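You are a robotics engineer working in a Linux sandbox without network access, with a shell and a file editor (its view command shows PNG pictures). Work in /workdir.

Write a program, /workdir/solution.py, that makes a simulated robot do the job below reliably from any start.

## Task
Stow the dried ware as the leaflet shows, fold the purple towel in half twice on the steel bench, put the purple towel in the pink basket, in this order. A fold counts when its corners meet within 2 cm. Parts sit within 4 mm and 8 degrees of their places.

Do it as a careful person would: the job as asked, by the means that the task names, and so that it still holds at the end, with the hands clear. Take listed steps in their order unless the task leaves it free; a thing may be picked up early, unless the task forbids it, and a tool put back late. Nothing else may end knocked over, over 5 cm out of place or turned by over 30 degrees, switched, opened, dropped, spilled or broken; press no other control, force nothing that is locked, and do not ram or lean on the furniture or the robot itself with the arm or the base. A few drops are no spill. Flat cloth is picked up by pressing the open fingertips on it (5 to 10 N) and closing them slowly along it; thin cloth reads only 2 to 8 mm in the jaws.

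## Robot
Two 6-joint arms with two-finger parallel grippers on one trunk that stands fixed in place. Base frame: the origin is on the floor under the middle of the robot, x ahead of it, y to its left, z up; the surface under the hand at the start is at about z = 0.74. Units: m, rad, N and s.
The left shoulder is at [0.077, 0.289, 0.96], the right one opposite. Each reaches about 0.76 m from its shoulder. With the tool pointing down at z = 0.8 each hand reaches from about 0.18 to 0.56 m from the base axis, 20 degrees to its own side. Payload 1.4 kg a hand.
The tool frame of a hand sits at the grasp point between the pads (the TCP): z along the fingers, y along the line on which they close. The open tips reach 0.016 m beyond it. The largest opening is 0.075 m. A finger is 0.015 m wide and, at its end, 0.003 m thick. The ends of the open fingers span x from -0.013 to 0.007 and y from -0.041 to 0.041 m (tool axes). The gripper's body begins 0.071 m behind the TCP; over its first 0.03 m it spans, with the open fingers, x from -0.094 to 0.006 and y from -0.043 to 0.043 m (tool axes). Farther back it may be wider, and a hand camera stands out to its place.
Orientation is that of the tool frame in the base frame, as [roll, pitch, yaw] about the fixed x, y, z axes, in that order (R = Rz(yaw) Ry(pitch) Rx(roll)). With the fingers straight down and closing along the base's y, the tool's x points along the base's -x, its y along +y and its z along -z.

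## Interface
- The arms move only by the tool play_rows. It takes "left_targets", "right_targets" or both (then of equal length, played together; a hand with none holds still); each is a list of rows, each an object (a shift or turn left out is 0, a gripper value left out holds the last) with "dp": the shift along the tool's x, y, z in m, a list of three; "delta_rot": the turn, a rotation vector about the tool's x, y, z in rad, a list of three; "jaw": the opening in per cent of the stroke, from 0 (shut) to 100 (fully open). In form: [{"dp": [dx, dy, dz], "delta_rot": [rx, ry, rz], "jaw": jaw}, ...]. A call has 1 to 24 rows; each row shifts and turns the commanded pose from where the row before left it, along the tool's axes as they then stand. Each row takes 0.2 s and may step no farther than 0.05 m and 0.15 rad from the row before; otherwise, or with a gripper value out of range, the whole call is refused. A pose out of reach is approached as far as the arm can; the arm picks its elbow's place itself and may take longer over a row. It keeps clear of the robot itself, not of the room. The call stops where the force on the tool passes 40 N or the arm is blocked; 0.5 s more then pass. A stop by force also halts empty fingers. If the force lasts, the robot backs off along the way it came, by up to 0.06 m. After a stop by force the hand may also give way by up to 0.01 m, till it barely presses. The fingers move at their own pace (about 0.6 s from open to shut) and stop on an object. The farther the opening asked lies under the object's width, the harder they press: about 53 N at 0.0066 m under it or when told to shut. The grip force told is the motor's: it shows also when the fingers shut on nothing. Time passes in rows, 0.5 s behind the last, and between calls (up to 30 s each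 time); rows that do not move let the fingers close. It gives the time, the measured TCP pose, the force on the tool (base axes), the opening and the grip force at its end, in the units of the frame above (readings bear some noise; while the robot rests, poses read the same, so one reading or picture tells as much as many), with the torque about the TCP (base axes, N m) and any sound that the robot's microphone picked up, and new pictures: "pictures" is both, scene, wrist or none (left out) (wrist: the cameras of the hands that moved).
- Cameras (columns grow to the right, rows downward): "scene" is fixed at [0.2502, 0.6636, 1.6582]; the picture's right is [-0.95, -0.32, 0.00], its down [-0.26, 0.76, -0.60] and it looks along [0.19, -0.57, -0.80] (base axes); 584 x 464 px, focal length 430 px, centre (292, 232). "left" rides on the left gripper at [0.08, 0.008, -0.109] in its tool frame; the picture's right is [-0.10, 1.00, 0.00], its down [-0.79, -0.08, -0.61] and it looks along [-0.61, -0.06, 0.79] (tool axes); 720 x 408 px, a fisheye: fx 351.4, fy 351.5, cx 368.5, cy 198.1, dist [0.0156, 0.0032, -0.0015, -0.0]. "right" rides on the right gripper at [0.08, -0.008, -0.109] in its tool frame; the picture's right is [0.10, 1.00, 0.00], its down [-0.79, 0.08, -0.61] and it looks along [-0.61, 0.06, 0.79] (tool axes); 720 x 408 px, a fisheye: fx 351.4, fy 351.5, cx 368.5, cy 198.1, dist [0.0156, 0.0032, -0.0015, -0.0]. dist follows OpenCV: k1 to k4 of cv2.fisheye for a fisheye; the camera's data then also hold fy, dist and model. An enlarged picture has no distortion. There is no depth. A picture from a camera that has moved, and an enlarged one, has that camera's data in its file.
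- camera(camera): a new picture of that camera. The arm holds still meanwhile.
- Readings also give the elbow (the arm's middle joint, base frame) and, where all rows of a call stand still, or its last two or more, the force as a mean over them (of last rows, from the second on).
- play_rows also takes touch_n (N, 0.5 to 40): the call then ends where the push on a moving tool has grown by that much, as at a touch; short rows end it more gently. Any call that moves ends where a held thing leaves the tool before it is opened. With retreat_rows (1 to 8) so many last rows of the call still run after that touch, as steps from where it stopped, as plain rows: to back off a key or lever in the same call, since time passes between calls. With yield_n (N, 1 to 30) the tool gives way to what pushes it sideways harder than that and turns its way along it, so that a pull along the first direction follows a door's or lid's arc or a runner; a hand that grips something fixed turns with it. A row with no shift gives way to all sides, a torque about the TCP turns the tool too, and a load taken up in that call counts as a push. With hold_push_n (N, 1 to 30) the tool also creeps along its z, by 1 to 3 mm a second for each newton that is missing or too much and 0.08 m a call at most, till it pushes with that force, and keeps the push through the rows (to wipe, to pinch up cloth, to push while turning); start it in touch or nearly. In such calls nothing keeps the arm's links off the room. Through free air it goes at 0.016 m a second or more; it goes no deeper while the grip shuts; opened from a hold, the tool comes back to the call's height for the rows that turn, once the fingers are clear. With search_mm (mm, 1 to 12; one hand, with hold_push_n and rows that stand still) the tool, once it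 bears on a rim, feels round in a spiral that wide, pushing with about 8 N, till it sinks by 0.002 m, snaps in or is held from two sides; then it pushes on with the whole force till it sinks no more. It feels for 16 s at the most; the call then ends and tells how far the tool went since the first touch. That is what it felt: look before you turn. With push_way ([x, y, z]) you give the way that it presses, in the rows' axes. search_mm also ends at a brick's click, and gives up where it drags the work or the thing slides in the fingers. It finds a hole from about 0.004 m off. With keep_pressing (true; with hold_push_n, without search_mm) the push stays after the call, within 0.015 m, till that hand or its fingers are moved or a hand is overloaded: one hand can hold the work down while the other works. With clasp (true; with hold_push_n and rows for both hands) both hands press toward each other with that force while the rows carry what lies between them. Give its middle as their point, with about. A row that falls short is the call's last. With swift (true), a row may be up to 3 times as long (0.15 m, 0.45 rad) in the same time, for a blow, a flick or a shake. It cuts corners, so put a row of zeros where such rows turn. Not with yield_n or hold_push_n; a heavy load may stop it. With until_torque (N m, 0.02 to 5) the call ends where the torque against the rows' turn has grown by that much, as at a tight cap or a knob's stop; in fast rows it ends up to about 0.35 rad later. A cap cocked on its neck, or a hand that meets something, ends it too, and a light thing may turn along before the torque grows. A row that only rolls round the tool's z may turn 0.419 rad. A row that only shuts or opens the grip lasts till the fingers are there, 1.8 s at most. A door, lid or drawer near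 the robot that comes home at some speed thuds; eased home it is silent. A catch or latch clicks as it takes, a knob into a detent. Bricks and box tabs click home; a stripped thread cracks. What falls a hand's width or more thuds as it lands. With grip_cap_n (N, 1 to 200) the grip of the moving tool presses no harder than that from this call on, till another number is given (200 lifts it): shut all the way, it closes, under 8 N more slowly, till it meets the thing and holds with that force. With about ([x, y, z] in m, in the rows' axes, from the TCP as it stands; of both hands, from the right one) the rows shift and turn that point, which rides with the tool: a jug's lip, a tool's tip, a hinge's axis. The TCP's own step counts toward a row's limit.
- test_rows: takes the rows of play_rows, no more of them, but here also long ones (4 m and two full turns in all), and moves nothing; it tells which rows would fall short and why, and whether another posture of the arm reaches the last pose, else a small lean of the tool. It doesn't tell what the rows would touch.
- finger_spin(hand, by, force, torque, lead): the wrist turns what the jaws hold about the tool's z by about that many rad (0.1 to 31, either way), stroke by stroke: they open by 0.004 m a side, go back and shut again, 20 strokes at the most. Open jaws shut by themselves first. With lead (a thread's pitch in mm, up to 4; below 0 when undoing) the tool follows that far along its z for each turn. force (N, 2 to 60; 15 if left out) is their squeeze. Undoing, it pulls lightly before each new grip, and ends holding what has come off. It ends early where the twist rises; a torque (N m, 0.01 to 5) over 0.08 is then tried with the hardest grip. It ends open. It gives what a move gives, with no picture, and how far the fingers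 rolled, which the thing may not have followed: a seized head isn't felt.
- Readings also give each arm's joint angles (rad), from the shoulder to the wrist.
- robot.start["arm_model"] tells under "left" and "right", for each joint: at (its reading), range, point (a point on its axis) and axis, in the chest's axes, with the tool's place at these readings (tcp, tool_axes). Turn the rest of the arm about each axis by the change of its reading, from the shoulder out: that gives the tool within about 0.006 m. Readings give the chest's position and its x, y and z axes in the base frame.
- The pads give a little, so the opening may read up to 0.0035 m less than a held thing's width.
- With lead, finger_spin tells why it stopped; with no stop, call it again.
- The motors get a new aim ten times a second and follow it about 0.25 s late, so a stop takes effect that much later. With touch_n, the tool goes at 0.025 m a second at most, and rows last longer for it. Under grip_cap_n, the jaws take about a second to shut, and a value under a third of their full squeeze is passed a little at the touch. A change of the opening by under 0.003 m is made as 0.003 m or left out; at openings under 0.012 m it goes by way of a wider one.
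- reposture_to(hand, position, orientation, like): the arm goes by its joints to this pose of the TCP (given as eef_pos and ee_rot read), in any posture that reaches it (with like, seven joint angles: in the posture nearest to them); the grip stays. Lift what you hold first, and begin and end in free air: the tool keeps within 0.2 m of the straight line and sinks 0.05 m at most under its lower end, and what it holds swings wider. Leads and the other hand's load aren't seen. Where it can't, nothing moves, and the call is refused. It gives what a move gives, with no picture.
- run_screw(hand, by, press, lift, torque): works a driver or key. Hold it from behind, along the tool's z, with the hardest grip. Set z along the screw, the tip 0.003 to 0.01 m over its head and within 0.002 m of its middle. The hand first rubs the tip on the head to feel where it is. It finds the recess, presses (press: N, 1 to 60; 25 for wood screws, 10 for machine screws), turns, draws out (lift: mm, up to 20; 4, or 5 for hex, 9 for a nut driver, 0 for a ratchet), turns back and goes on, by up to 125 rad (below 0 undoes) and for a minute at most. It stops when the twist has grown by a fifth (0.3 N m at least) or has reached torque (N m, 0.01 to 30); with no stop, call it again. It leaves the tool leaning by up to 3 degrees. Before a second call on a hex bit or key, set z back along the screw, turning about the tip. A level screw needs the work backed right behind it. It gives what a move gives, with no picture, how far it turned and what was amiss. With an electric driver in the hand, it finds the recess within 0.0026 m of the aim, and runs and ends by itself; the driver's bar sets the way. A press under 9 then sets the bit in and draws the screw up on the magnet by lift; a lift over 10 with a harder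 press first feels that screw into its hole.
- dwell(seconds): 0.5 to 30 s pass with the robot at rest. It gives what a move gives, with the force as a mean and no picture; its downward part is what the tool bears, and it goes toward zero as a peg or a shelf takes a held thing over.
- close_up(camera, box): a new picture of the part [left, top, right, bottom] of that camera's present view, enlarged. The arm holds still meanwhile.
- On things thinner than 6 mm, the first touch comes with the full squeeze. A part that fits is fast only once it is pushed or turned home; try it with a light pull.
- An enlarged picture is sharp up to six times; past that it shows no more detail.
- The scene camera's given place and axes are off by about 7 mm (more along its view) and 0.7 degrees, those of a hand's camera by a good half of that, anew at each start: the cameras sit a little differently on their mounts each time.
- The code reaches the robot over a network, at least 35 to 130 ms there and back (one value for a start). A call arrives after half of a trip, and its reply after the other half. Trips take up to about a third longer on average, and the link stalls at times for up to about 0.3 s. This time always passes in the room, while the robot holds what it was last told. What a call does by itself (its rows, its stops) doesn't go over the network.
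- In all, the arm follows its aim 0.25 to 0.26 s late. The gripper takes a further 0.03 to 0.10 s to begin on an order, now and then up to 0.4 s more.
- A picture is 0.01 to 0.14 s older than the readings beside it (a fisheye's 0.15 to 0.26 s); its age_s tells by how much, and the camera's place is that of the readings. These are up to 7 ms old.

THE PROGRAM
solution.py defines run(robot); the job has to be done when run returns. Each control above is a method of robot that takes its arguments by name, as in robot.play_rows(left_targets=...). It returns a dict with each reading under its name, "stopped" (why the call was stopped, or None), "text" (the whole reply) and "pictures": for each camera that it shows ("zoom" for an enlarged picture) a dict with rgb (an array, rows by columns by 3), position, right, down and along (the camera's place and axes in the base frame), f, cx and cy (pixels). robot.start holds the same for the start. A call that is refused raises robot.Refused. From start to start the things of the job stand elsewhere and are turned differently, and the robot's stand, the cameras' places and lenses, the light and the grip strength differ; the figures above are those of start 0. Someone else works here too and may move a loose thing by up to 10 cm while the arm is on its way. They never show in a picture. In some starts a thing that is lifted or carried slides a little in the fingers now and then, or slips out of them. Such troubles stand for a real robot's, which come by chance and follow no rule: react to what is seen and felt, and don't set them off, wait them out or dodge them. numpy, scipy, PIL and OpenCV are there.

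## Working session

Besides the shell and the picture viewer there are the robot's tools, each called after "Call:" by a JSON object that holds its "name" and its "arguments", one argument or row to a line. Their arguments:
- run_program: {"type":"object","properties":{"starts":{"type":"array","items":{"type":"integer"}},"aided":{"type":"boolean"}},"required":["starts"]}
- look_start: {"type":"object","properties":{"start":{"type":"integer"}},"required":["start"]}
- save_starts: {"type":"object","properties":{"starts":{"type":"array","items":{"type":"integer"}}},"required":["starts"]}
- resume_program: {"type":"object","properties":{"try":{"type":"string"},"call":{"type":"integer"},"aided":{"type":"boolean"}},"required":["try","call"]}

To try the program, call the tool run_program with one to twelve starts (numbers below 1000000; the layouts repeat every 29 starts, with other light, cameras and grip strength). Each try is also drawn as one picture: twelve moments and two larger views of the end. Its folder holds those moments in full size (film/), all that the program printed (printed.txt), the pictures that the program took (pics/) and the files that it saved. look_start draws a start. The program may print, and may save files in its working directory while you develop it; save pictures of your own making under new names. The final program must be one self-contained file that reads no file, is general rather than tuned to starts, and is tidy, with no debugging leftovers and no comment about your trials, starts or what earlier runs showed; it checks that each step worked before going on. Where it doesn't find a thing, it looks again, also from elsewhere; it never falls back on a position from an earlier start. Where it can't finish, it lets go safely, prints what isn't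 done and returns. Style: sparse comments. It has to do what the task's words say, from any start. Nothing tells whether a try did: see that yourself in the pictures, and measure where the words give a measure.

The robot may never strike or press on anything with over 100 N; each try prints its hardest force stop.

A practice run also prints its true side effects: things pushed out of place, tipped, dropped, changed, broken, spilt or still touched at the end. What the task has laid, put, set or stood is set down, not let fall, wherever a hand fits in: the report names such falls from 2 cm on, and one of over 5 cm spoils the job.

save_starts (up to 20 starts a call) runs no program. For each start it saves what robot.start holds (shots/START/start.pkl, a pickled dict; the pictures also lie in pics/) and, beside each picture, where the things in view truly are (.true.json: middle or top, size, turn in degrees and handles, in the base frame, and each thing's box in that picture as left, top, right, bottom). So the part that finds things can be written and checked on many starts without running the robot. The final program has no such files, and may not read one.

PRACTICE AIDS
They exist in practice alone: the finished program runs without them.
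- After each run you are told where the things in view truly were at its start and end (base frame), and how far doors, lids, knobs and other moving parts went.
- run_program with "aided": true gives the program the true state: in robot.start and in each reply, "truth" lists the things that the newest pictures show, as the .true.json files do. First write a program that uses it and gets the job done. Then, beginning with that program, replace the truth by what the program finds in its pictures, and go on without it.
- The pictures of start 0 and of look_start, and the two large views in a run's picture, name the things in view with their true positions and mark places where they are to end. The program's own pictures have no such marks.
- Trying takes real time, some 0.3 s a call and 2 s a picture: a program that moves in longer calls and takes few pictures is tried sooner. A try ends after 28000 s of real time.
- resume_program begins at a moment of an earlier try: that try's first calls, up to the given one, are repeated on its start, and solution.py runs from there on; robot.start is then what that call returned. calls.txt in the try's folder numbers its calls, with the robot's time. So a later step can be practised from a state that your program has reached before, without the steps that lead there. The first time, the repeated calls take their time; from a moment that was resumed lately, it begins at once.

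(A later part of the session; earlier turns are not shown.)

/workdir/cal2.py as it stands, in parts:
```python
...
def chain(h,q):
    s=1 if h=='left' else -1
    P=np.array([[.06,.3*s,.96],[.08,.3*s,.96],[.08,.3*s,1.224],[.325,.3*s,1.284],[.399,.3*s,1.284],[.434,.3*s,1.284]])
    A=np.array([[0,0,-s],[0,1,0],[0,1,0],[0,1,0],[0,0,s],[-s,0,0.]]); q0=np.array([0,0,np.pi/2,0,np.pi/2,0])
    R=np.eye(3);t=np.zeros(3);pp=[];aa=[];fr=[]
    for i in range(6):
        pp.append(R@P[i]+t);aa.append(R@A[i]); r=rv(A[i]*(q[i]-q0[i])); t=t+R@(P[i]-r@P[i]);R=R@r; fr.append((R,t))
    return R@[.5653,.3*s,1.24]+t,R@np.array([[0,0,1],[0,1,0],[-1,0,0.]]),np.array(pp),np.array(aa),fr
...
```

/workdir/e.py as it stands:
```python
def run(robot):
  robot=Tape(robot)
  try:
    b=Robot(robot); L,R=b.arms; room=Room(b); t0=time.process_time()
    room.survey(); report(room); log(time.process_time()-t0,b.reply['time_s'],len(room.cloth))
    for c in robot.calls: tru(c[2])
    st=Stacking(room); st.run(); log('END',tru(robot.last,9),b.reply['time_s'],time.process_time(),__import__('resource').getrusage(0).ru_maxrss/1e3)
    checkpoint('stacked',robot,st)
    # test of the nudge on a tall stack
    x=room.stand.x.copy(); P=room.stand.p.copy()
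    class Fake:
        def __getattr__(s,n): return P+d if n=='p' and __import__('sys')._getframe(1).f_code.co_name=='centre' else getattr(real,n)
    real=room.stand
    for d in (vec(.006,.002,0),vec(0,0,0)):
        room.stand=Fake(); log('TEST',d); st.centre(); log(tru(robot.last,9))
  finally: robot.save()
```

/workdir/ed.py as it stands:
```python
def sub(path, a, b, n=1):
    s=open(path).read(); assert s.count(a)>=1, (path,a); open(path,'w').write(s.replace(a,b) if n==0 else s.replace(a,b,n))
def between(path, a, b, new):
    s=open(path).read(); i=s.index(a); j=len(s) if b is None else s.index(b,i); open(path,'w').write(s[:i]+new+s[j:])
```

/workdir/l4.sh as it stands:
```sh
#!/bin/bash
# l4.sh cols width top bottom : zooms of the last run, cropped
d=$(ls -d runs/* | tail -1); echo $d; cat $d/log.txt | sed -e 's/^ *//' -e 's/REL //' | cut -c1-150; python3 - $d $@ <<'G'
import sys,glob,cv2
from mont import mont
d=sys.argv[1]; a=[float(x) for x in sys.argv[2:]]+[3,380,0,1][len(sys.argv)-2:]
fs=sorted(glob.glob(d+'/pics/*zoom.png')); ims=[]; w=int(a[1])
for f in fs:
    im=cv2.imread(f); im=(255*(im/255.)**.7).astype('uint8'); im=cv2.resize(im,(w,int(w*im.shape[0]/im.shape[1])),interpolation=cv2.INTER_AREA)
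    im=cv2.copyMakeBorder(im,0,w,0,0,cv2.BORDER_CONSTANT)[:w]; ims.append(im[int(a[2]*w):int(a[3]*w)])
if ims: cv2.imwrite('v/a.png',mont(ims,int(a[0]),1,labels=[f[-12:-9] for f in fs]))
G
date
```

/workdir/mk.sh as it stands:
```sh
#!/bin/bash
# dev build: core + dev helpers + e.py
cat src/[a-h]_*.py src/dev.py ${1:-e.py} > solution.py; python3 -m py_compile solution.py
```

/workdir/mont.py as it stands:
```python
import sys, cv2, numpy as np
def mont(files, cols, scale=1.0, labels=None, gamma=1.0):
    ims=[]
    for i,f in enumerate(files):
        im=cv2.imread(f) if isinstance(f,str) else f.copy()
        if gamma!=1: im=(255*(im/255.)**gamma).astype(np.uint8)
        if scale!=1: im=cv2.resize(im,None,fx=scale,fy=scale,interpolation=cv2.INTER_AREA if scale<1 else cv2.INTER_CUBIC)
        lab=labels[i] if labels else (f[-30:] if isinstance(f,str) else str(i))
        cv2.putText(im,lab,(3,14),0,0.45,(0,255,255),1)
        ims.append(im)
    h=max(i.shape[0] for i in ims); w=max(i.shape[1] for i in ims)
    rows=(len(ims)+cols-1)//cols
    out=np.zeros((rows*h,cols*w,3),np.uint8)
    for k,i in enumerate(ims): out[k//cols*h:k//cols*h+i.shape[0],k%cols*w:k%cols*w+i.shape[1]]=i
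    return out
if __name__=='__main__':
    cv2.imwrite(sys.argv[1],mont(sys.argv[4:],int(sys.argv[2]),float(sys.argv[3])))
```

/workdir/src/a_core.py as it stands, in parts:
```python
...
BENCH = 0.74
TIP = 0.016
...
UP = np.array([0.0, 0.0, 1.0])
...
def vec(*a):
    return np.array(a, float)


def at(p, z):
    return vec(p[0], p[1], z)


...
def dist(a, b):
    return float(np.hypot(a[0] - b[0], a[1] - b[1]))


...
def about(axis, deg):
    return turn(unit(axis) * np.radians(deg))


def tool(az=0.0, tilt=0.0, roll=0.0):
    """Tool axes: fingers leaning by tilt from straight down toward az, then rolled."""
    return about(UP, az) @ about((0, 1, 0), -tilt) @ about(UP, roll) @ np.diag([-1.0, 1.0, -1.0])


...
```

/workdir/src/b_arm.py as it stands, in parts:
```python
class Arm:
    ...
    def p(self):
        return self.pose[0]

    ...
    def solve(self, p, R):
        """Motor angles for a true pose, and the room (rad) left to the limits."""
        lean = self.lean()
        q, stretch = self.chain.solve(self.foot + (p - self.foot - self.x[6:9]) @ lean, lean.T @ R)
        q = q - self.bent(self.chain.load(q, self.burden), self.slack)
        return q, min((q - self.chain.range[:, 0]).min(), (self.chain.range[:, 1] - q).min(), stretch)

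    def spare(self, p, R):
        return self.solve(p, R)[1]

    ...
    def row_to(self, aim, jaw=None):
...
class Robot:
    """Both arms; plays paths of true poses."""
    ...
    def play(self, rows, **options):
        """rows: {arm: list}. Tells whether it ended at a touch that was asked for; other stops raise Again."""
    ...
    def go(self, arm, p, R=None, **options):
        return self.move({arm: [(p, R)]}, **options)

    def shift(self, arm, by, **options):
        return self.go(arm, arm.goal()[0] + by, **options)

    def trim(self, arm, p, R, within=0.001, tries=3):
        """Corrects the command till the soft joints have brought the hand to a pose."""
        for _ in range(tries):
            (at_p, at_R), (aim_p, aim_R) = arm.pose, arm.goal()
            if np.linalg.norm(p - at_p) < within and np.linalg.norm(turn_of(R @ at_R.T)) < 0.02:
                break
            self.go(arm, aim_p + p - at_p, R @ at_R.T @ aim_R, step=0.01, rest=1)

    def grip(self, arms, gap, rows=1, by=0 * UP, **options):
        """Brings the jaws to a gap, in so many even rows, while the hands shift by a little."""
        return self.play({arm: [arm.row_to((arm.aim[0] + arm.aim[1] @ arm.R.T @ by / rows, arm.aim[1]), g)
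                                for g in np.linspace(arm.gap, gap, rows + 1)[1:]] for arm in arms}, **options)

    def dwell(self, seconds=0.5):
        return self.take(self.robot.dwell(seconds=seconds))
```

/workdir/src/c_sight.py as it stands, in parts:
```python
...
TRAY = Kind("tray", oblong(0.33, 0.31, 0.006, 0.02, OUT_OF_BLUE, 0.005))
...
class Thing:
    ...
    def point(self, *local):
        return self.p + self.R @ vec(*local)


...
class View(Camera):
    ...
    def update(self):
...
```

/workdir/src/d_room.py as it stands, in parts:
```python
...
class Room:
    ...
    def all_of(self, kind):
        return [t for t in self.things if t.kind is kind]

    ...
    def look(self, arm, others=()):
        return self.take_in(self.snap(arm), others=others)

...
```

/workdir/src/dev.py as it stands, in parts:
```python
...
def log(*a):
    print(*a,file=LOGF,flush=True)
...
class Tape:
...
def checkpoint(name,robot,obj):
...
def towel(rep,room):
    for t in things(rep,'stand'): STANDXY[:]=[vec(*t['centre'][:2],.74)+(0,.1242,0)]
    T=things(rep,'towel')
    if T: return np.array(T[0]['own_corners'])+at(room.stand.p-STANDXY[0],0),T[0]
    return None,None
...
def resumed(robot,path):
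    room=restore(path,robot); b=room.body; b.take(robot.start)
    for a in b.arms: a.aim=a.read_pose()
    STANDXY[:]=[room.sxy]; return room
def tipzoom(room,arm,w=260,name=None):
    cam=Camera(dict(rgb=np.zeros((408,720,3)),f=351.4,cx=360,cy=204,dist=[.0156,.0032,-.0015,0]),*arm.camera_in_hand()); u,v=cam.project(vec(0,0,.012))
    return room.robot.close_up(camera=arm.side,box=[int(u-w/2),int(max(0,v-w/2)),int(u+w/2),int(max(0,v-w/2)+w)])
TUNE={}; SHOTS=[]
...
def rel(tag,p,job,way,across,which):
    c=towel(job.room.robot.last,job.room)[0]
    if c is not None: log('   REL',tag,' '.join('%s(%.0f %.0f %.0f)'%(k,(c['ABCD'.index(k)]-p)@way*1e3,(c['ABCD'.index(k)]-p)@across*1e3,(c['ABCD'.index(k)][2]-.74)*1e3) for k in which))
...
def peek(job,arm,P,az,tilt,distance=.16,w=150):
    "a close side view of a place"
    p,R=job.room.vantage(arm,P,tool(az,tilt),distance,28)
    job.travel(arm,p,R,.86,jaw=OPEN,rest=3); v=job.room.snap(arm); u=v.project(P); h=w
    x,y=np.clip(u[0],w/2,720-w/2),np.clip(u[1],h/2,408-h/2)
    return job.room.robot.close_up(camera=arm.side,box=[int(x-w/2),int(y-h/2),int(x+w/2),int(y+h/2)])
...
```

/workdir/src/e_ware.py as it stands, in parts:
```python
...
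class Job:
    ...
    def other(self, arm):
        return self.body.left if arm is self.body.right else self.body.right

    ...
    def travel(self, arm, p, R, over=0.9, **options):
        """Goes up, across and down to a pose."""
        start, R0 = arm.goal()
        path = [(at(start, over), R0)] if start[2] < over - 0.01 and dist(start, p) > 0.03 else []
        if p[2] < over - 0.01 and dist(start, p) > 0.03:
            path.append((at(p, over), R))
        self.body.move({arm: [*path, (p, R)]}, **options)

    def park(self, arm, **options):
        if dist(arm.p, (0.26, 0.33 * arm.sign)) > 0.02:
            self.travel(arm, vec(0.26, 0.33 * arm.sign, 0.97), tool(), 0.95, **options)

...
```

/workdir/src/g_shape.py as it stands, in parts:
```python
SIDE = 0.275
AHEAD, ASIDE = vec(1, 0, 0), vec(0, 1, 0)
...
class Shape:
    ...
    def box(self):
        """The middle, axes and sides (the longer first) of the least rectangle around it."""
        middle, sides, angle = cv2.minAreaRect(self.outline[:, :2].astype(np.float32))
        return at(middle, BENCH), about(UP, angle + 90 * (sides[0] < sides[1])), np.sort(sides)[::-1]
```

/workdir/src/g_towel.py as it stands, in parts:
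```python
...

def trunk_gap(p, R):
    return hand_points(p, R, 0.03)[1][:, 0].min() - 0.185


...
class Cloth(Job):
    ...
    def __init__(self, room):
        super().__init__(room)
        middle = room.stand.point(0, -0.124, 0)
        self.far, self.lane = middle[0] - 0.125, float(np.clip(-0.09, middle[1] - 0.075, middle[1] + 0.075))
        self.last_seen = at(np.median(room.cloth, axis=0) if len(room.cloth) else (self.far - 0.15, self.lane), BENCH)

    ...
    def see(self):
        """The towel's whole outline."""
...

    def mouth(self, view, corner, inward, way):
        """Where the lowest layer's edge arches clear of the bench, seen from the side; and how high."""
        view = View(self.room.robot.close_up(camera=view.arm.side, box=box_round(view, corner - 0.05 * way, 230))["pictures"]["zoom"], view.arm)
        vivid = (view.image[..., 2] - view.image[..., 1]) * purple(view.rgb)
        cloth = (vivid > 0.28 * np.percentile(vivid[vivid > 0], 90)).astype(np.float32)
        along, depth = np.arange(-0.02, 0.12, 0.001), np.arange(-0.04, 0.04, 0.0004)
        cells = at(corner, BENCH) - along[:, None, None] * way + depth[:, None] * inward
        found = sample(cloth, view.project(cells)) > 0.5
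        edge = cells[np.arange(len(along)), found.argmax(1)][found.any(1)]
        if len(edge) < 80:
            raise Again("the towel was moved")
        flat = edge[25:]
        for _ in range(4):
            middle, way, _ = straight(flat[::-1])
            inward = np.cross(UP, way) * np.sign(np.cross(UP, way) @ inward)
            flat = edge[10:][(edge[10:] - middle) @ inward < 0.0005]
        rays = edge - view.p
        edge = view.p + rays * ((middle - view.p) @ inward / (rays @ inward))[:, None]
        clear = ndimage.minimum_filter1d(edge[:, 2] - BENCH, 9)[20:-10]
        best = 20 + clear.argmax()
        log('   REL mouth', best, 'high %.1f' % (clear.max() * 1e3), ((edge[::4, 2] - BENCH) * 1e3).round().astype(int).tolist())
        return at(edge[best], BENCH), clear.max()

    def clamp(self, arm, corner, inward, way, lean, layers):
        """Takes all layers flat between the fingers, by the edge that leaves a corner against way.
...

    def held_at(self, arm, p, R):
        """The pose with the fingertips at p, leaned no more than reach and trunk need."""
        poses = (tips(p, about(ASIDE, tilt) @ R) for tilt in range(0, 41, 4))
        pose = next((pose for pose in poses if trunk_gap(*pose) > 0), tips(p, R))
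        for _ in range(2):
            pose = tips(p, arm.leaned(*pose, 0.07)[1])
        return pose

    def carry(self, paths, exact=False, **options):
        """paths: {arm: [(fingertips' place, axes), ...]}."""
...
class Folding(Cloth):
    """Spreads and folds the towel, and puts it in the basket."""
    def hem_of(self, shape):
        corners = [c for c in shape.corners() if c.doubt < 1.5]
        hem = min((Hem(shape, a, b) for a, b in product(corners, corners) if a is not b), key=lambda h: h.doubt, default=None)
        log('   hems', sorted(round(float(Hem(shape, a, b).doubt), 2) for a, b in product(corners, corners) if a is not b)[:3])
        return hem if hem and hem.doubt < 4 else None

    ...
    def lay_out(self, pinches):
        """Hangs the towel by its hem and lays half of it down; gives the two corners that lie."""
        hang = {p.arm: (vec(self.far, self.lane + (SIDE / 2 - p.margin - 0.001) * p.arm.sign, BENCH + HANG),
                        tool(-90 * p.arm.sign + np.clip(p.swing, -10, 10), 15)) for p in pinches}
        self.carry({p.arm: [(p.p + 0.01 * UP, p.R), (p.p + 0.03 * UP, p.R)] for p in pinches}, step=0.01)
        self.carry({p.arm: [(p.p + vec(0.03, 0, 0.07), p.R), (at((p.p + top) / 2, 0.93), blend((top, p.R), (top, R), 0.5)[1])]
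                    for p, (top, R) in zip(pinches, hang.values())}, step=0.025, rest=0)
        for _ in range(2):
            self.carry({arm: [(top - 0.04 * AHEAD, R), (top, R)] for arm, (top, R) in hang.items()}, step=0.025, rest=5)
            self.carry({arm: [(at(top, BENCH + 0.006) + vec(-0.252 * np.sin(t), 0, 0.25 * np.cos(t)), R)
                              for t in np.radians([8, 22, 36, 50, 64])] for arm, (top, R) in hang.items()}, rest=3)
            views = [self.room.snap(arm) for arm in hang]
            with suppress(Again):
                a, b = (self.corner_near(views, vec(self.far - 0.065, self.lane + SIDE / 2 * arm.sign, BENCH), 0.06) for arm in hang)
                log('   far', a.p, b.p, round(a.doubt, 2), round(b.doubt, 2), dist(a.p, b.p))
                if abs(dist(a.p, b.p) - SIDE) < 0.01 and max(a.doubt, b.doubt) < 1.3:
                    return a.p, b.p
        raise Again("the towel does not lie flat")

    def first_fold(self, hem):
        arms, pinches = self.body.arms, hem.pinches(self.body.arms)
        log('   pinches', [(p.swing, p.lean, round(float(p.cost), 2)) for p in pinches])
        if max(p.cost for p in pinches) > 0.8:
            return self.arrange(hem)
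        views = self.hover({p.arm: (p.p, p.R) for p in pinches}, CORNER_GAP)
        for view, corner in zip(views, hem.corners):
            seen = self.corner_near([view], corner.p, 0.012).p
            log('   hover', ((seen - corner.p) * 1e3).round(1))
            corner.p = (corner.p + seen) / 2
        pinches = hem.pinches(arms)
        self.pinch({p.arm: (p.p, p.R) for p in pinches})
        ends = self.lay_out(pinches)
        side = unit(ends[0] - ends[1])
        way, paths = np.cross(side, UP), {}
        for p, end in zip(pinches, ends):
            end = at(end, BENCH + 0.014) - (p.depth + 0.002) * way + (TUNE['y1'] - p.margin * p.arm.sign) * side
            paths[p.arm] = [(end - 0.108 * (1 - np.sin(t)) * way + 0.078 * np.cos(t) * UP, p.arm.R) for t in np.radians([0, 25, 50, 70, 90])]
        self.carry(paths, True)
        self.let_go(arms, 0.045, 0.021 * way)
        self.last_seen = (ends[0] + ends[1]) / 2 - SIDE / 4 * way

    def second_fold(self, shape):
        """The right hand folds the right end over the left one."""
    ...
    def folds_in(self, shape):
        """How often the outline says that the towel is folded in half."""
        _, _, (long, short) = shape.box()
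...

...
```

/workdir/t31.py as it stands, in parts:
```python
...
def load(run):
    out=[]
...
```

```bash
cd /workdir; cat off.py | head -30; cat ed.py; grep -n "TRAY" src/c_sight.py; cat > /tmp/r1.py <<'E'
import sys; sys.path.insert(0,'/workdir')
from off import *
import pickle
class Rb: start=pickle.load(open('/workdir/shots/0/start.pkl','rb'))
b=Robot(Rb); arm=b.left
for Sx,Sy in ((.595,-.181),(.645,-.131),(.595,-.081),(.645,-.031)):
  rim=Sy+.2357
  for x in (.33,.38):
   for lean in (0,15,30):
    out=[]
    for y,z,roll in ((.01,.006,68),(.01,.006,58),(.15,.025,45),(.02,.12,5),(-.12,.024,-20),(-.12,.024,-35),(-.12,.024,-50)):
      R=about(AHEAD,-roll)@tool(0,lean); p=vec(x,rim+y,BENCH+z)-R@vec(0,.025*(roll>50),TIP)
      out.append('%5.2f/%3.0f'%(arm.spare(p,R),trunk_gap(p,R)*1e3))
    print(Sy,x,'%2d'%lean,*out)
E
python3 /tmp/r1.py
```

```text
import glob
for f in sorted(glob.glob('/workdir/src/[a-h]_*.py')): exec(compile(open(f).read(),f,'exec'))
import pickle,sys,json,os,time,io
exec(open('/workdir/src/dev.py').read().replace("open('log.txt','w')","sys.stdout if os.environ.get('LOG') else io.StringIO()"))
from mont import mont
np.set_printoptions(precision=4,suppress=True,linewidth=200)
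class Fake:
    def __init__(s,n): s.start=pickle.load(open(f'/workdir/shots/{n}/start.pkl','rb')) if isinstance(n,int) else n
def truth(n):
    T={}
    for f in glob.glob(f'/workdir/shots/{n%29}/**/*.true.json',recursive=True):
        t=json.load(open(f))
        for o in (t if isinstance(t,list) else t['things']): T[(o['name'],tuple(o.get('centre',o.get('top'))))]=o
    return list(T.values())
def stand_xy(n): return vec(*[t for t in truth(n) if 'stand' in t['name']][0]['centre'][:2],0)
def true_things(n):
    S=stand_xy(n); o=[]
    for k,ps in ((BOWL,[(-245,391),(-356,492),(-356,290),(-134,492),(-134,290),(-355,-487)]),(LARGE_BASIN,[(-173,-451)]),(SMALL_BASIN,[(-330,-314)]),(TRAY,[(-245,391),(-245,-389)])):
        for p in ps: o.append(Thing(k,S+at(vec(*p)/1000,k.foot),spread=vec(4e-4,4e-4,2e-4,1e-5,1e-5,1e-5)))
    return o
def rect(cam,o,e1,e2,w,h,res,grid=0.02,gamma=0.7):
    "image of the plane o+e1*s+e2*t; s right, t down"
    s,t=np.meshgrid((np.arange(int(w/res))+.5)*res,(np.arange(int(h/res))+.5)*res)
    P=vec(*o)+s[...,None]*vec(*e1)+t[...,None]*vec(*e2); u=cam.project(P)
    im=sample(cam.rgb,u)[...,::-1]*cam.sees(u)[...,None]; im=np.ascontiguousarray((255*(im/255.)**gamma).astype(np.uint8))
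    if grid:
        for a in np.arange(0,w,grid):
            for c in np.arange(0,h,grid): cv2.circle(im,(int(a/res),int(c/res)),1,(0,255,255) if abs(a/grid%5)>.01 or abs(c/grid%5)>.01 else (0,0,255),-1)
    return im
def draw(cam,P,col=(0,255,0),im=None,r=1,gamma=0.7,k=1):
def sub(path, a, b, n=1):
    s=open(path).read(); assert s.count(a)>=1, (path,a); open(path,'w').write(s.replace(a,b) if n==0 else s.replace(a,b,n))
def between(path, a, b, new):
    s=open(path).read(); i=s.index(a); j=len(s) if b is None else s.index(b,i); open(path,'w').write(s[:i]+new+s[j:])
66:    return Kind(name, outline, TRAY_FLOOR, ((radius + 0.001, height + 0.001), (0.75 * radius, height / 2), (floor, 0)), detail)
85:TRAY_FLOOR = BENCH + 0.004
86:BOWL = Kind("bowl", circle(0.0582, 0.0525, INTO_BLUE), TRAY_FLOOR, ((0.061, 0.053), (0.053, 0.03), (0.036, 0.008)),
104:LADLE = Kind("ladle", ladle_outline(0.012), TRAY_FLOOR, detail=ladle_outline(0.004), size=(0.037, 0.036))
105:TRAY = Kind("tray", oblong(0.33, 0.31, 0.006, 0.02, OUT_OF_BLUE, 0.005))
-0.181 0.33  0  0.41/ 47  0.58/ 47  0.76/ 47  0.59/ 47 -0.21/ 47 -0.80/ 47 -1.34/ 47
-0.181 0.33 15  0.35/ 11  0.52/ 11  0.61/ 11  0.87/ 11  0.20/ 11 -0.44/ 11 -1.03/ 11
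-0.181 0.33 30 -0.19/-15  0.15/-15  0.30/-15  0.87/-15  0.52/-15 -0.16/-15 -0.67/-15
-0.181 0.38  0  0.40/ 97  0.57/ 97  0.76/ 97  0.49/ 97 -0.56/ 97 -1.13/ 97 -1.66/ 97
-0.181 0.38 15  0.58/ 61  0.73/ 61  0.75/ 61  0.82/ 61 -0.10/ 61 -0.72/ 61 -1.30/ 61
-0.181 0.38 30  0.06/ 35  0.36/ 35  0.50/ 35  1.02/ 35  0.38/ 35 -0.26/ 35 -0.87/ 35
-0.131 0.33  0  0.36/ 47  0.54/ 47  0.79/ 47  0.62/ 47  0.14/ 47 -0.34/ 47 -0.83/ 47
-0.131 0.33 15  0.48/ 11  0.50/ 11  0.72/ 11  0.90/ 11  0.45/ 11 -0.07/ 11 -0.49/ 11
-0.131 0.33 30 -0.13/-15  0.19/-15  0.41/-15  0.74/-15  0.73/-15  0.29/-15 -0.36/-15
-0.131 0.38  0  0.35/ 97  0.53/ 97  0.76/ 97  0.53/ 97 -0.14/ 97 -0.65/ 97 -1.17/ 97
-0.131 0.38 15  0.47/ 61  0.64/ 61  0.72/ 61  0.86/ 61  0.36/ 61 -0.21/ 61 -0.78/ 61
-0.131 0.38 30  0.13/ 35  0.42/ 35  0.59/ 35  0.89/ 35  0.72/ 35  0.26/ 35 -0.32/ 35
-0.081 0.33  0  0.36/ 47  0.52/ 47  0.68/ 47  0.63/ 47  0.35/ 47 -0.07/ 47 -0.51/ 47
-0.081 0.33 15  0.37/ 11  0.54/ 11  0.73/ 11  0.89/ 11  0.63/ 11  0.24/ 11 -0.30/ 11
-0.081 0.33 30  0.12/-15  0.27/-15  0.56/-15  0.63/-15  0.90/-15  0.53/-15  0.08/-15
-0.081 0.38  0  0.36/ 97  0.52/ 97  0.59/ 97  0.55/ 97  0.20/ 97 -0.30/ 97 -0.69/ 97
-0.081 0.38 15  0.38/ 61  0.56/ 61  0.72/ 61  0.89/ 61  0.57/ 61  0.15/ 61 -0.37/ 61
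-0.081 0.38 30  0.32/ 35  0.47/ 35  0.66/ 35  0.80/ 35  0.91/ 35  0.53/ 35  0.06/ 35
-0.031 0.33  0  0.41/ 47  0.55/ 47  0.51/ 47  0.63/ 47  0.49/ 47  0.17/ 47 -0.26/ 47
-0.031 0.33 15  0.34/ 11  0.51/ 11  0.76/ 11  0.83/ 11  0.77/ 11  0.45/ 11  0.06/ 11
-0.031 0.33 30  0.37/-15  0.33/-15  0.63/-15  0.57/-15  0.93/-15  0.73/-15  0.34/-15
-0.031 0.38  0  0.40/ 97  0.54/ 97  0.42/ 97  0.56/ 97  0.38/ 97  0.01/ 97 -0.45/ 97
-0.031 0.38 15  0.34/ 61  0.52/ 61  0.74/ 61  0.90/ 61  0.72/ 61  0.39/ 61 -0.05/ 61
-0.031 0.38 30  0.40/ 35  0.52/ 35  0.64/ 35  0.74/ 35  0.94/ 35  0.75/ 35  0.36/ 35
```

```bash
cd /workdir; cp src/g_towel.py old_g_towel_arch2.py; python3 - <<'E'
from ed import *
f='src/g_towel.py'
between(f,"    def mouth(self","    def held_at(",'''    def clamp(self, x, lean):
        """The left hand takes all layers flat between its fingers, where they stand out over the tray's rim."""
        body, arm, P = self.body, self.body.left, TUNE

        def pose(out, z, gap=P['gap'], roll=P['roll']):
            """By the place of the lower fingertip."""
            R = rolled(roll, lean)
            return vec(x, self.rim + out, BENCH + z) - R @ vec(0.002, gap / 2 + 0.002, TIP), R

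        self.park(body.right)
        self.travel(arm, *pose(0.045, 0.03), 0.88, jaw=P['gap'], rest=3)
        self.room.look(arm)
        here = vec(x, self.rim, BENCH)
        rel('before', here, self, AHEAD, ASIDE, 'ABCD')
        P.get('zoom') and tipzoom(self.room, arm)
        body.go(arm, *pose(0.03, P['z']), step=0.01, rest=1)
        body.trim(arm, *pose(0.03, P['z']), 0.001, 2)
        f0 = arm.force
        body.go(arm, *pose(P['out'], P['z']), step=0.005, rest=1)
        log('   REL in', ((arm.p - pose(0, 0)[0]) * 1e3).round(1), arm.force - f0)
        rel('under', here, self, AHEAD, ASIDE, 'ABCD')
        P.get('zoom') and tipzoom(self.room, arm)
        stages = np.linspace((P['out'], P['z'], P['gap'], P['roll']), (P['out2'], P['z2'], 0, P['roll2']), 13)[1:]
        rows = [arm.row_to(arm.chain.pose(arm.solve(*pose(*stage))[0]), stage[2]) for stage in stages]
        with suppress(Again):
            body.play({arm: rows + [{}]})
        rel('shut', here, self, AHEAD, ASIDE, 'ABCD'); log('   REL gap %.1f' % (1e3 * arm.gap), ((arm.p + TIP * arm.R[:, 2] - here) * 1e3).round(1))
        P.get('zoom') and tipzoom(self.room, arm)
        return at(here + P['out2'] * ASIDE, BENCH + P['z2'])

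''')
sub(f,'''def trunk_gap(''','''def rolled(roll, lean):
    """Tool axes: fingers leaning ahead, then rolled to point to the right, one over the other."""
    return about(AHEAD, -roll) @ tool(0, lean)


def trunk_gap(''')
between(f,"        middle = room.stand.point(0, -0.124, 0)","        self.last_seen",'''        self.rim = max(tray.p[1] for tray in room.all_of(TRAY)) - 0.155
        self.far, self.lane = min(room.stand.p[0] - 0.125, TUNE.get('far', 0.48)), self.rim + TUNE['over'] - SIDE / 2
''')
sub(f,"end = at(end, BENCH + 0.014) -","end = at(end, BENCH + 0.014 + 0.008 * (p.arm.sign > 0)) -")
sub(f,"self.lane + SIDE / 2 * arm.sign, BENCH), 0.06) for arm in hang)","self.lane + SIDE / 2 * arm.sign, BENCH), 0.06, 0.01 * (arm.sign > 0)) for arm in hang)")
E
cat > e6.py <<'E'
F=dict(zoom=1,over=.016,y1=.0045,gap=.05,roll=62,roll2=50,z=.0065,z2=.013,out=.008,out2=.005)
def run(robot):
  robot=Tape(robot); TUNE.update(F)
  try:
    room=resumed(robot,'/workdir/runs/058_start1/room.ck'); b=room.body; job=Folding(room); log('rim',job.rim,job.far,job.lane)
    for _ in range(3):
      shape=job.see()
      if job.folds_in(shape): break
      job.first_fold(job.hem_of(shape))
    job.park(b.right); job.park(b.left); b.dwell(); checkpoint('room',robot,room)
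    peek(job,b.left,vec(shape.middle[0],job.rim,BENCH+.01),-30,40,.16,200)
    job.clamp(shape.box()[0][0],20)
  except (Again,GiveUp) as e: log('END',e,b.reply['text'][b.reply['text'].find('hand out')-6:][:200])
E
./mk.sh e6.py
```

```text
(no output)
```

Call:
{"name": "resume_program", "arguments": {
  "try": "058_start1",
  "call": 447,
  "aided": true
}}

```text
start 1: the program ran to its end; ended at 768 s after 43 calls; force stops 0; side effects: ware towel is still touched; picture: runs/059_start1/film.png
truly, at the start (base frame, m): ware stand middle [0.645, -0.081, 0.881], turned -90.0 degrees; large nesting basin middle [0.472, -0.532, 0.773], turned -90.0 degrees; small nesting basin middle [0.315, -0.395, 0.77], turned -90.0 degrees; blue-rimmed rice bowl middle [0.4, 0.31, 0.771], turned -90.0 degrees; blue-rimmed rice bowl middle [0.289, 0.411, 0.771], turned -90.0 degrees; blue-rimmed rice bowl middle [0.289, 0.209, 0.771], turned -90.0 degrees; blue-rimmed rice bowl middle [0.511, 0.411, 0.771], turned -90.0 degrees; blue-rimmed rice bowl middle [0.511, 0.209, 0.771], turned -90.0 degrees; blue-rimmed rice bowl middle [0.29, -0.568, 0.771], turned -90.0 degrees; short ladle middle [0.629, -0.47, 0.753], turned -90.0 degrees; short ladle middle [0.685, -0.51, 0.753], turned 90.0 degrees; short ladle middle [0.741, -0.47, 0.753], turned -90.0 degrees; purple towel middle [0.362, -0.088, 0.755], its own corners [[0.415, -0.128, 0.741], [0.387, -0.032, 0.741], [0.278, 0.004, 0.742], [0.32, -0.244, 0.745]], 45% lying open; steel bench top [0.62, -0.28, 0.74], turned -90.0 degrees; ware basket top [0.685, 0.272, 0.744], turned -93.0 degrees; blue draining tray middle [0.4, -0.47, 0.745], turned -90.0 degrees
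truly, at the end (base frame, m): ware stand middle [0.645, -0.08, 0.881], turned -90.0 degrees; large nesting basin middle [0.645, 0.044, 0.777], turned 4.0 degrees; small nesting basin middle [0.645, 0.043, 0.778], turned 51.0 degrees; blue-rimmed rice bowl middle [0.646, 0.045, 0.792], turned 158.0 degrees; blue-rimmed rice bowl middle [0.646, 0.045, 0.821], turned 155.0 degrees; blue-rimmed rice bowl middle [0.646, 0.045, 0.812], turned 42.0 degrees; blue-rimmed rice bowl middle [0.646, 0.045, 0.801], turned -135.0 degrees; blue-rimmed rice bowl middle [0.646, 0.045, 0.782], turned -22.0 degrees; blue-rimmed rice bowl middle [0.646, 0.045, 0.831], turned 87.0 degrees; short ladle middle [0.69, -0.093, 0.895], turned 4.0 degrees; short ladle middle [0.685, -0.173, 0.895], turned 3.0 degrees; short ladle middle [0.685, -0.253, 0.895], turned 6.0 degrees; purple towel middle [0.383, 0.034, 0.747], its own corners [[0.435, -0.107, 0.742], [0.451, 0.163, 0.752], [0.462, 0.165, 0.768], [0.441, -0.111, 0.749]], 50% lying open; steel bench top [0.62, -0.28, 0.74], turned -90.0 degrees; ware basket top [0.685, 0.272, 0.744], turned -93.0 degrees; blue draining tray middle [0.4, 0.306, 0.745], turned -90.0 degrees
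```

```bash
cd /workdir; ./l4.sh 2 480 0 1
```

```text
runs/059_start1
rim 0.1564858666360037 0.48 0.03498586663600367
703.6 see 402 -126 1 | 374 -30 1 | 265 6 2 | 307 -242 5 open 0.45 top 54 gap 0.0 0.0
GAPS 
box [ 0.3312 -0.1154  0.74  ] 93 0.24384178221225739 0.19713570177555084 fill 0.654
hems [1.12, 11.79]
pinches [(0, 12, 0.0), (-10, 12, 0.12)]
hover [-2.7  1.   0. ]
hover [-0.4 -0.3  0. ]
718.7 pinched 401 -128 1 | 375 -30 1 | 276 -2 2 | 316 -237 3 open 0.41 top 55 gap 3.0 2.6
far [0.4294 0.1573 0.753 ] [ 0.4136 -0.1103  0.743 ] 0.97 0.53 0.2680374726803821
735.4   carried 421 -108 2 | 432 161 13 | 390 166 18 | 370 -107 10 open 0.47 top 32 gap 2.6 2.6
739.6   opened 422 -110 2 | 439 157 14 | 440 155 38 | 420 -110 27 open 0.50 top 38 gap 44.6 44.9
745.2 see 422 -110 2 | 439 157 14 | 451 160 23 | 428 -113 9 open 0.51 top 32 gap 0.0 0.0
GAPS AD(6 -3 7) BC(12 3 9)
box [0.3711 0.0268 0.74  ] 85 0.2719273269176483 0.14289237558841705 fill 0.961
checkpoint room 30
before A(51 -266 2) B(68 1 14) C(80 4 23) D(57 -269 9)
in [-1.9 10.9  6.8] [ 2.7  0.3 -2.4]
under A(51 -266 2) B(68 1 14) C(79 3 26) D(57 -269 9)
shut A(51 -261 2) B(67 9 12) C(78 11 28) D(57 -265 9)
gap 3.0 [-3.7  6.3 13.3]
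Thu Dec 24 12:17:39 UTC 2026
```

View /workdir/v/a.png

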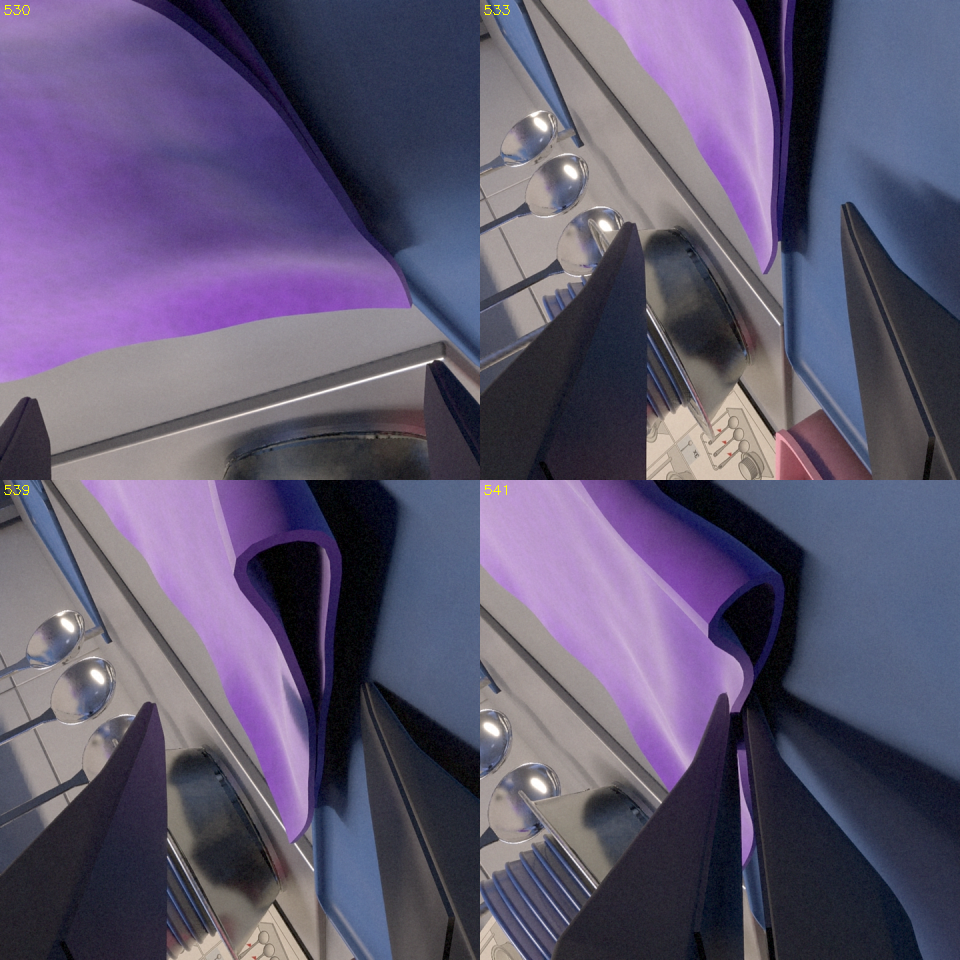

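```bash
cd /workdir; python3 - <<'E'
from ed import *
f='src/g_towel.py'
between(f,"    def second_fold(","    def folds_in(",'''    def second_fold(self, shape):
        """The left hand draws the strip's middle onto the rim, and folds the left end over the right one."""
        arm, (middle, axes, _), P = self.body.left, shape.box(), TUNE
        lean, corners = P['lean'], shape.corners()
        right, left = (min(corners, key=lambda c: dist(c.p, middle + vec(SIDE / 4, s * SIDE / 2, 0))).p for s in (-1, 1))
        here = vec(left[0], self.rim, BENCH)
        log('   REL seen', ((right - here) * 1e3).round(), ((left - here) * 1e3).round())
        start = self.clamp(left[0] - P['al'], lean)
        pull = self.rim + P['rest'] - right[1]
        start = at(start + pull * ASIDE, BENCH + P['zd'])
        self.carry({arm: [(start - (pull - 0.02) * ASIDE, rolled(P['rd'], lean)), (start, rolled(P['rd'], lean))]}, step=0.012, rest=3)
        rel('drawn', here, self, AHEAD, ASIDE, 'ABCD')
        P.get('zoom') and peek(self, self.body.right, at(start, BENCH + 0.02) - 0.08 * ASIDE, 40, 45, .3, 330)
        self.park(self.body.right)
        right = towel(self.room.robot.last, self.room)[0][0]

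        def arc(target, angles):
            end = at(target, BENCH + P['ze']) - P['al'] * AHEAD + P['short'] * ASIDE
            return [(start + (end - start) * (1 - np.cos(t)) / 2 + P['h'] * np.sin(t) * UP,
                     rolled(P['rd'] + (P['re'] - P['rd']) * min(1, t / np.pi * P['early']), lean)) for t in np.radians(angles)]

        self.carry({arm: arc(right, [15, 35, 60, 90])}, step=0.015, rest=3)
        rel('top', here, self, AHEAD, ASIDE, 'ABCD')
        P.get('zoom') and tipzoom(self.room, arm, 400)
        self.carry({arm: arc(right, [120, 145, 165, 180])}, True, step=0.013)
        rel('tips', arm.p + TIP * arm.R[:, 2], self, AHEAD, ASIDE, 'ABCD')
        P.get('zoom') and tipzoom(self.room, arm, 400)
        self.body.grip([arm], P['g2'], 4, -P['b2'] * ASIDE)
        rel('open', right, self, AHEAD, ASIDE, 'ABCD')
        self.body.shift(arm, -P['s2'] * ASIDE + P['u2'] * UP, step=0.006)
        rel('out', right, self, AHEAD, ASIDE, 'ABCD')
        self.body.shift(arm, 0.05 * UP, step=0.015)
        self.last_seen = right + vec(-SIDE / 4, SIDE / 4, 0)

''')
E
cat > e6.py <<'E'
F=dict(zoom=1,over=.016,y1=.0045,gap=.05,roll=62,roll2=50,z=.0065,z2=.013,out=.008,out2=.005,lean=20,al=.06,rest=-.12,zd=.022,rd=50,ze=.025,short=.012,h=.105,re=-20,early=1.3,g2=.03,b2=.005,s2=.02,u2=.01)
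def run(robot):
  robot=Tape(robot); TUNE.update(F)
  try:
    room=resumed(robot,'/workdir/runs/059_start1/room.ck'); b=room.body; job=Folding(room); job.last_seen=vec(.37,.03,BENCH)
    job.second_fold(job.see()); shape=job.see(); job.folds_in(shape)
    job.park(b.right); peek(job,b.left,shape.middle,-30,35,.25,330)
  except (Again,GiveUp) as e: log('END',e,b.reply['text'][b.reply['text'].find('hand out')-6:][:200])
E
./mk.sh e6.py; grep -n "^ *47[5-9]" runs/059_start1/calls.txt | cut -c1-150; head -3 runs/059_start1/calls.txt | cut -c1-150
```

```text
475:475 748.2 s play_rows
476:476 750.2 s play_rows
477:477 751.3 s dwell
478:478 754.5 s play_rows
479:479 754.6 s camera
1 2.2 s play_rows
2 2.3 s camera
3 3.0 s camera
```

Call:
{"name": "resume_program", "arguments": {
  "try": "059_start1",
  "call": 477,
  "aided": true
}}

```text
start 1: the program ran to its end; ended at 808 s after 35 calls; force stops 0; side effects: none; picture: runs/060_start1/film.png
truly, at the start (base frame, m): ware stand middle [0.645, -0.081, 0.881], turned -90.0 degrees; large nesting basin middle [0.472, -0.532, 0.773], turned -90.0 degrees; small nesting basin middle [0.315, -0.395, 0.77], turned -90.0 degrees; blue-rimmed rice bowl middle [0.4, 0.31, 0.771], turned -90.0 degrees; blue-rimmed rice bowl middle [0.289, 0.411, 0.771], turned -90.0 degrees; blue-rimmed rice bowl middle [0.289, 0.209, 0.771], turned -90.0 degrees; blue-rimmed rice bowl middle [0.511, 0.411, 0.771], turned -90.0 degrees; blue-rimmed rice bowl middle [0.511, 0.209, 0.771], turned -90.0 degrees; blue-rimmed rice bowl middle [0.29, -0.568, 0.771], turned -90.0 degrees; short ladle middle [0.629, -0.47, 0.753], turned -90.0 degrees; short ladle middle [0.685, -0.51, 0.753], turned 90.0 degrees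; short ladle middle [0.741, -0.47, 0.753], turned -90.0 degrees; purple towel middle [0.362, -0.088, 0.755], its own corners [[0.415, -0.128, 0.741], [0.387, -0.032, 0.741], [0.278, 0.004, 0.742], [0.32, -0.244, 0.745]], 45% lying open; steel bench top [0.62, -0.28, 0.74], turned -90.0 degrees; ware basket top [0.685, 0.272, 0.744], turned -93.0 degrees; blue draining tray middle [0.4, -0.47, 0.745], turned -90.0 degrees
truly, at the end (base frame, m): ware stand middle [0.645, -0.08, 0.881], turned -90.0 degrees; large nesting basin middle [0.645, 0.044, 0.777], turned 4.0 degrees; small nesting basin middle [0.645, 0.043, 0.778], turned 51.0 degrees; blue-rimmed rice bowl middle [0.646, 0.045, 0.792], turned 158.0 degrees; blue-rimmed rice bowl middle [0.646, 0.045, 0.821], turned 155.0 degrees; blue-rimmed rice bowl middle [0.646, 0.045, 0.812], turned 42.0 degrees; blue-rimmed rice bowl middle [0.646, 0.045, 0.801], turned -135.0 degrees; blue-rimmed rice bowl middle [0.646, 0.045, 0.782], turned -22.0 degrees; blue-rimmed rice bowl middle [0.646, 0.045, 0.831], turned 87.0 degrees; short ladle middle [0.69, -0.093, 0.895], turned 4.0 degrees; short ladle middle [0.685, -0.173, 0.895], turned 3.0 degrees; short ladle middle [0.685, -0.253, 0.895], turned 6.0 degrees; purple towel middle [0.386, 0.105, 0.753], its own corners [[0.451, 0.045, 0.741], [0.438, 0.035, 0.752], [0.448, 0.028, 0.745], [0.458, 0.043, 0.745]], 26% lying open; steel bench top [0.62, -0.28, 0.74], turned -90.0 degrees; ware basket top [0.685, 0.272, 0.744], turned -93.0 degrees; blue draining tray middle [0.4, 0.308, 0.745], turned -90.0 degrees
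```

```bash
cd /workdir; ./l4.sh 4 340 0 1
```

```text
runs/060_start1
754.8 see 422 -110 2 | 439 157 14 | 451 160 23 | 428 -113 9 open 0.51 top 32 gap 0.0 0.0
GAPS AD(6 -3 7) BC(12 3 9)
seen [ -23. -268.    3.] [ 0. -2.  3.]
before A(30 -266 2) B(47 1 14) C(59 4 23) D(36 -269 9)
in [0.7 7.4 7.2] [ 3.5  0.8 -4.6]
under A(30 -266 2) B(47 0 15) C(59 3 23) D(36 -269 9)
shut A(30 -266 2) B(47 4 15) C(60 4 25) D(36 -269 9)
gap 3.0 [ 3.8  1.5 19. ]
drawn A(-14 -115 1) B(-13 158 12) C(1 160 18) D(-8 -117 9)
top A(-15 -111 1) B(-19 32 128) C(-7 8 133) D(-9 -113 9)
792.8   carried 437 47 1 | 422 44 23 | 435 34 22 | 445 45 5 open 0.25 top 42 gap 3.0 74.9
tips A(54 -5 1) B(39 -8 23) C(52 -18 22) D(62 -7 5)
open A(0 6 1) B(-13 -4 12) C(-3 -11 5) D(7 4 5)
out A(0 6 1) B(-13 -4 12) C(-3 -11 5) D(7 4 5)
801.3 see 438 47 1 | 425 37 12 | 435 30 5 | 445 45 5 open 0.26 top 42 gap 0.0 0.0
GAPS AB(-13 -10 11) AC(-3 -17 4) AD(7 -2 4) BC(10 -7 -7) BD(20 8 -7) CD(10 15 0)
box [0.3735 0.0986 0.74  ] 174 0.15433931350708008 0.12233802676200867 fill 0.909
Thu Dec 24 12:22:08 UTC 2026
```

View /workdir/v/a.png

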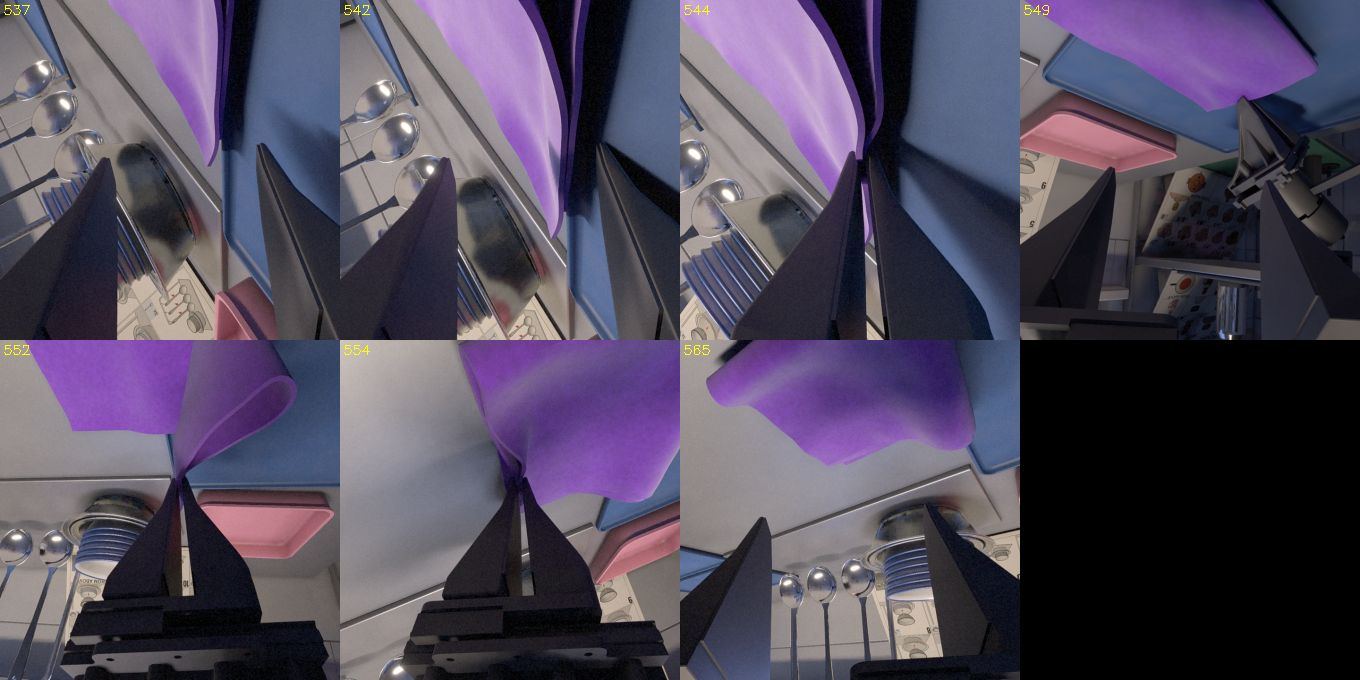

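```bash
cd /workdir; ls runs/060_start1 runs/060_start1/film; python3 - <<'E'
import cv2,glob
from mont import mont
fs=sorted(glob.glob('runs/060_start1/pics/*'))
print([f[-16:] for f in fs if f.endswith('png')][-6:])
ims=[cv2.imread(f) for f in fs if f.endswith('png')][-4:]
ims=[(255*(i/255.)**.7).astype('uint8')[::-1,::-1] for i in ims]
cv2.imwrite('v/a.png',mont([cv2.resize(i,(720,408)) if i.shape[0]!=408 else i for i in ims],2,.85))
E
```

```text
runs/060_start1:
calls.txt
film
film.png
log.txt
pics
printed.txt
solution.py

runs/060_start1/film:
00_699s.png
01_699s.png
02_736s.png
03_736s.png
04_736s.png
05_736s.png
06_776s.png
07_776s.png
08_776s.png
09_776s.png
10_808s.png
11_808s.png
['ics/552_zoom.png', 'ics/554_zoom.png', 'ics/560_left.png', 'cs/561_right.png', 'ics/564_left.png', 'ics/565_zoom.png']
```

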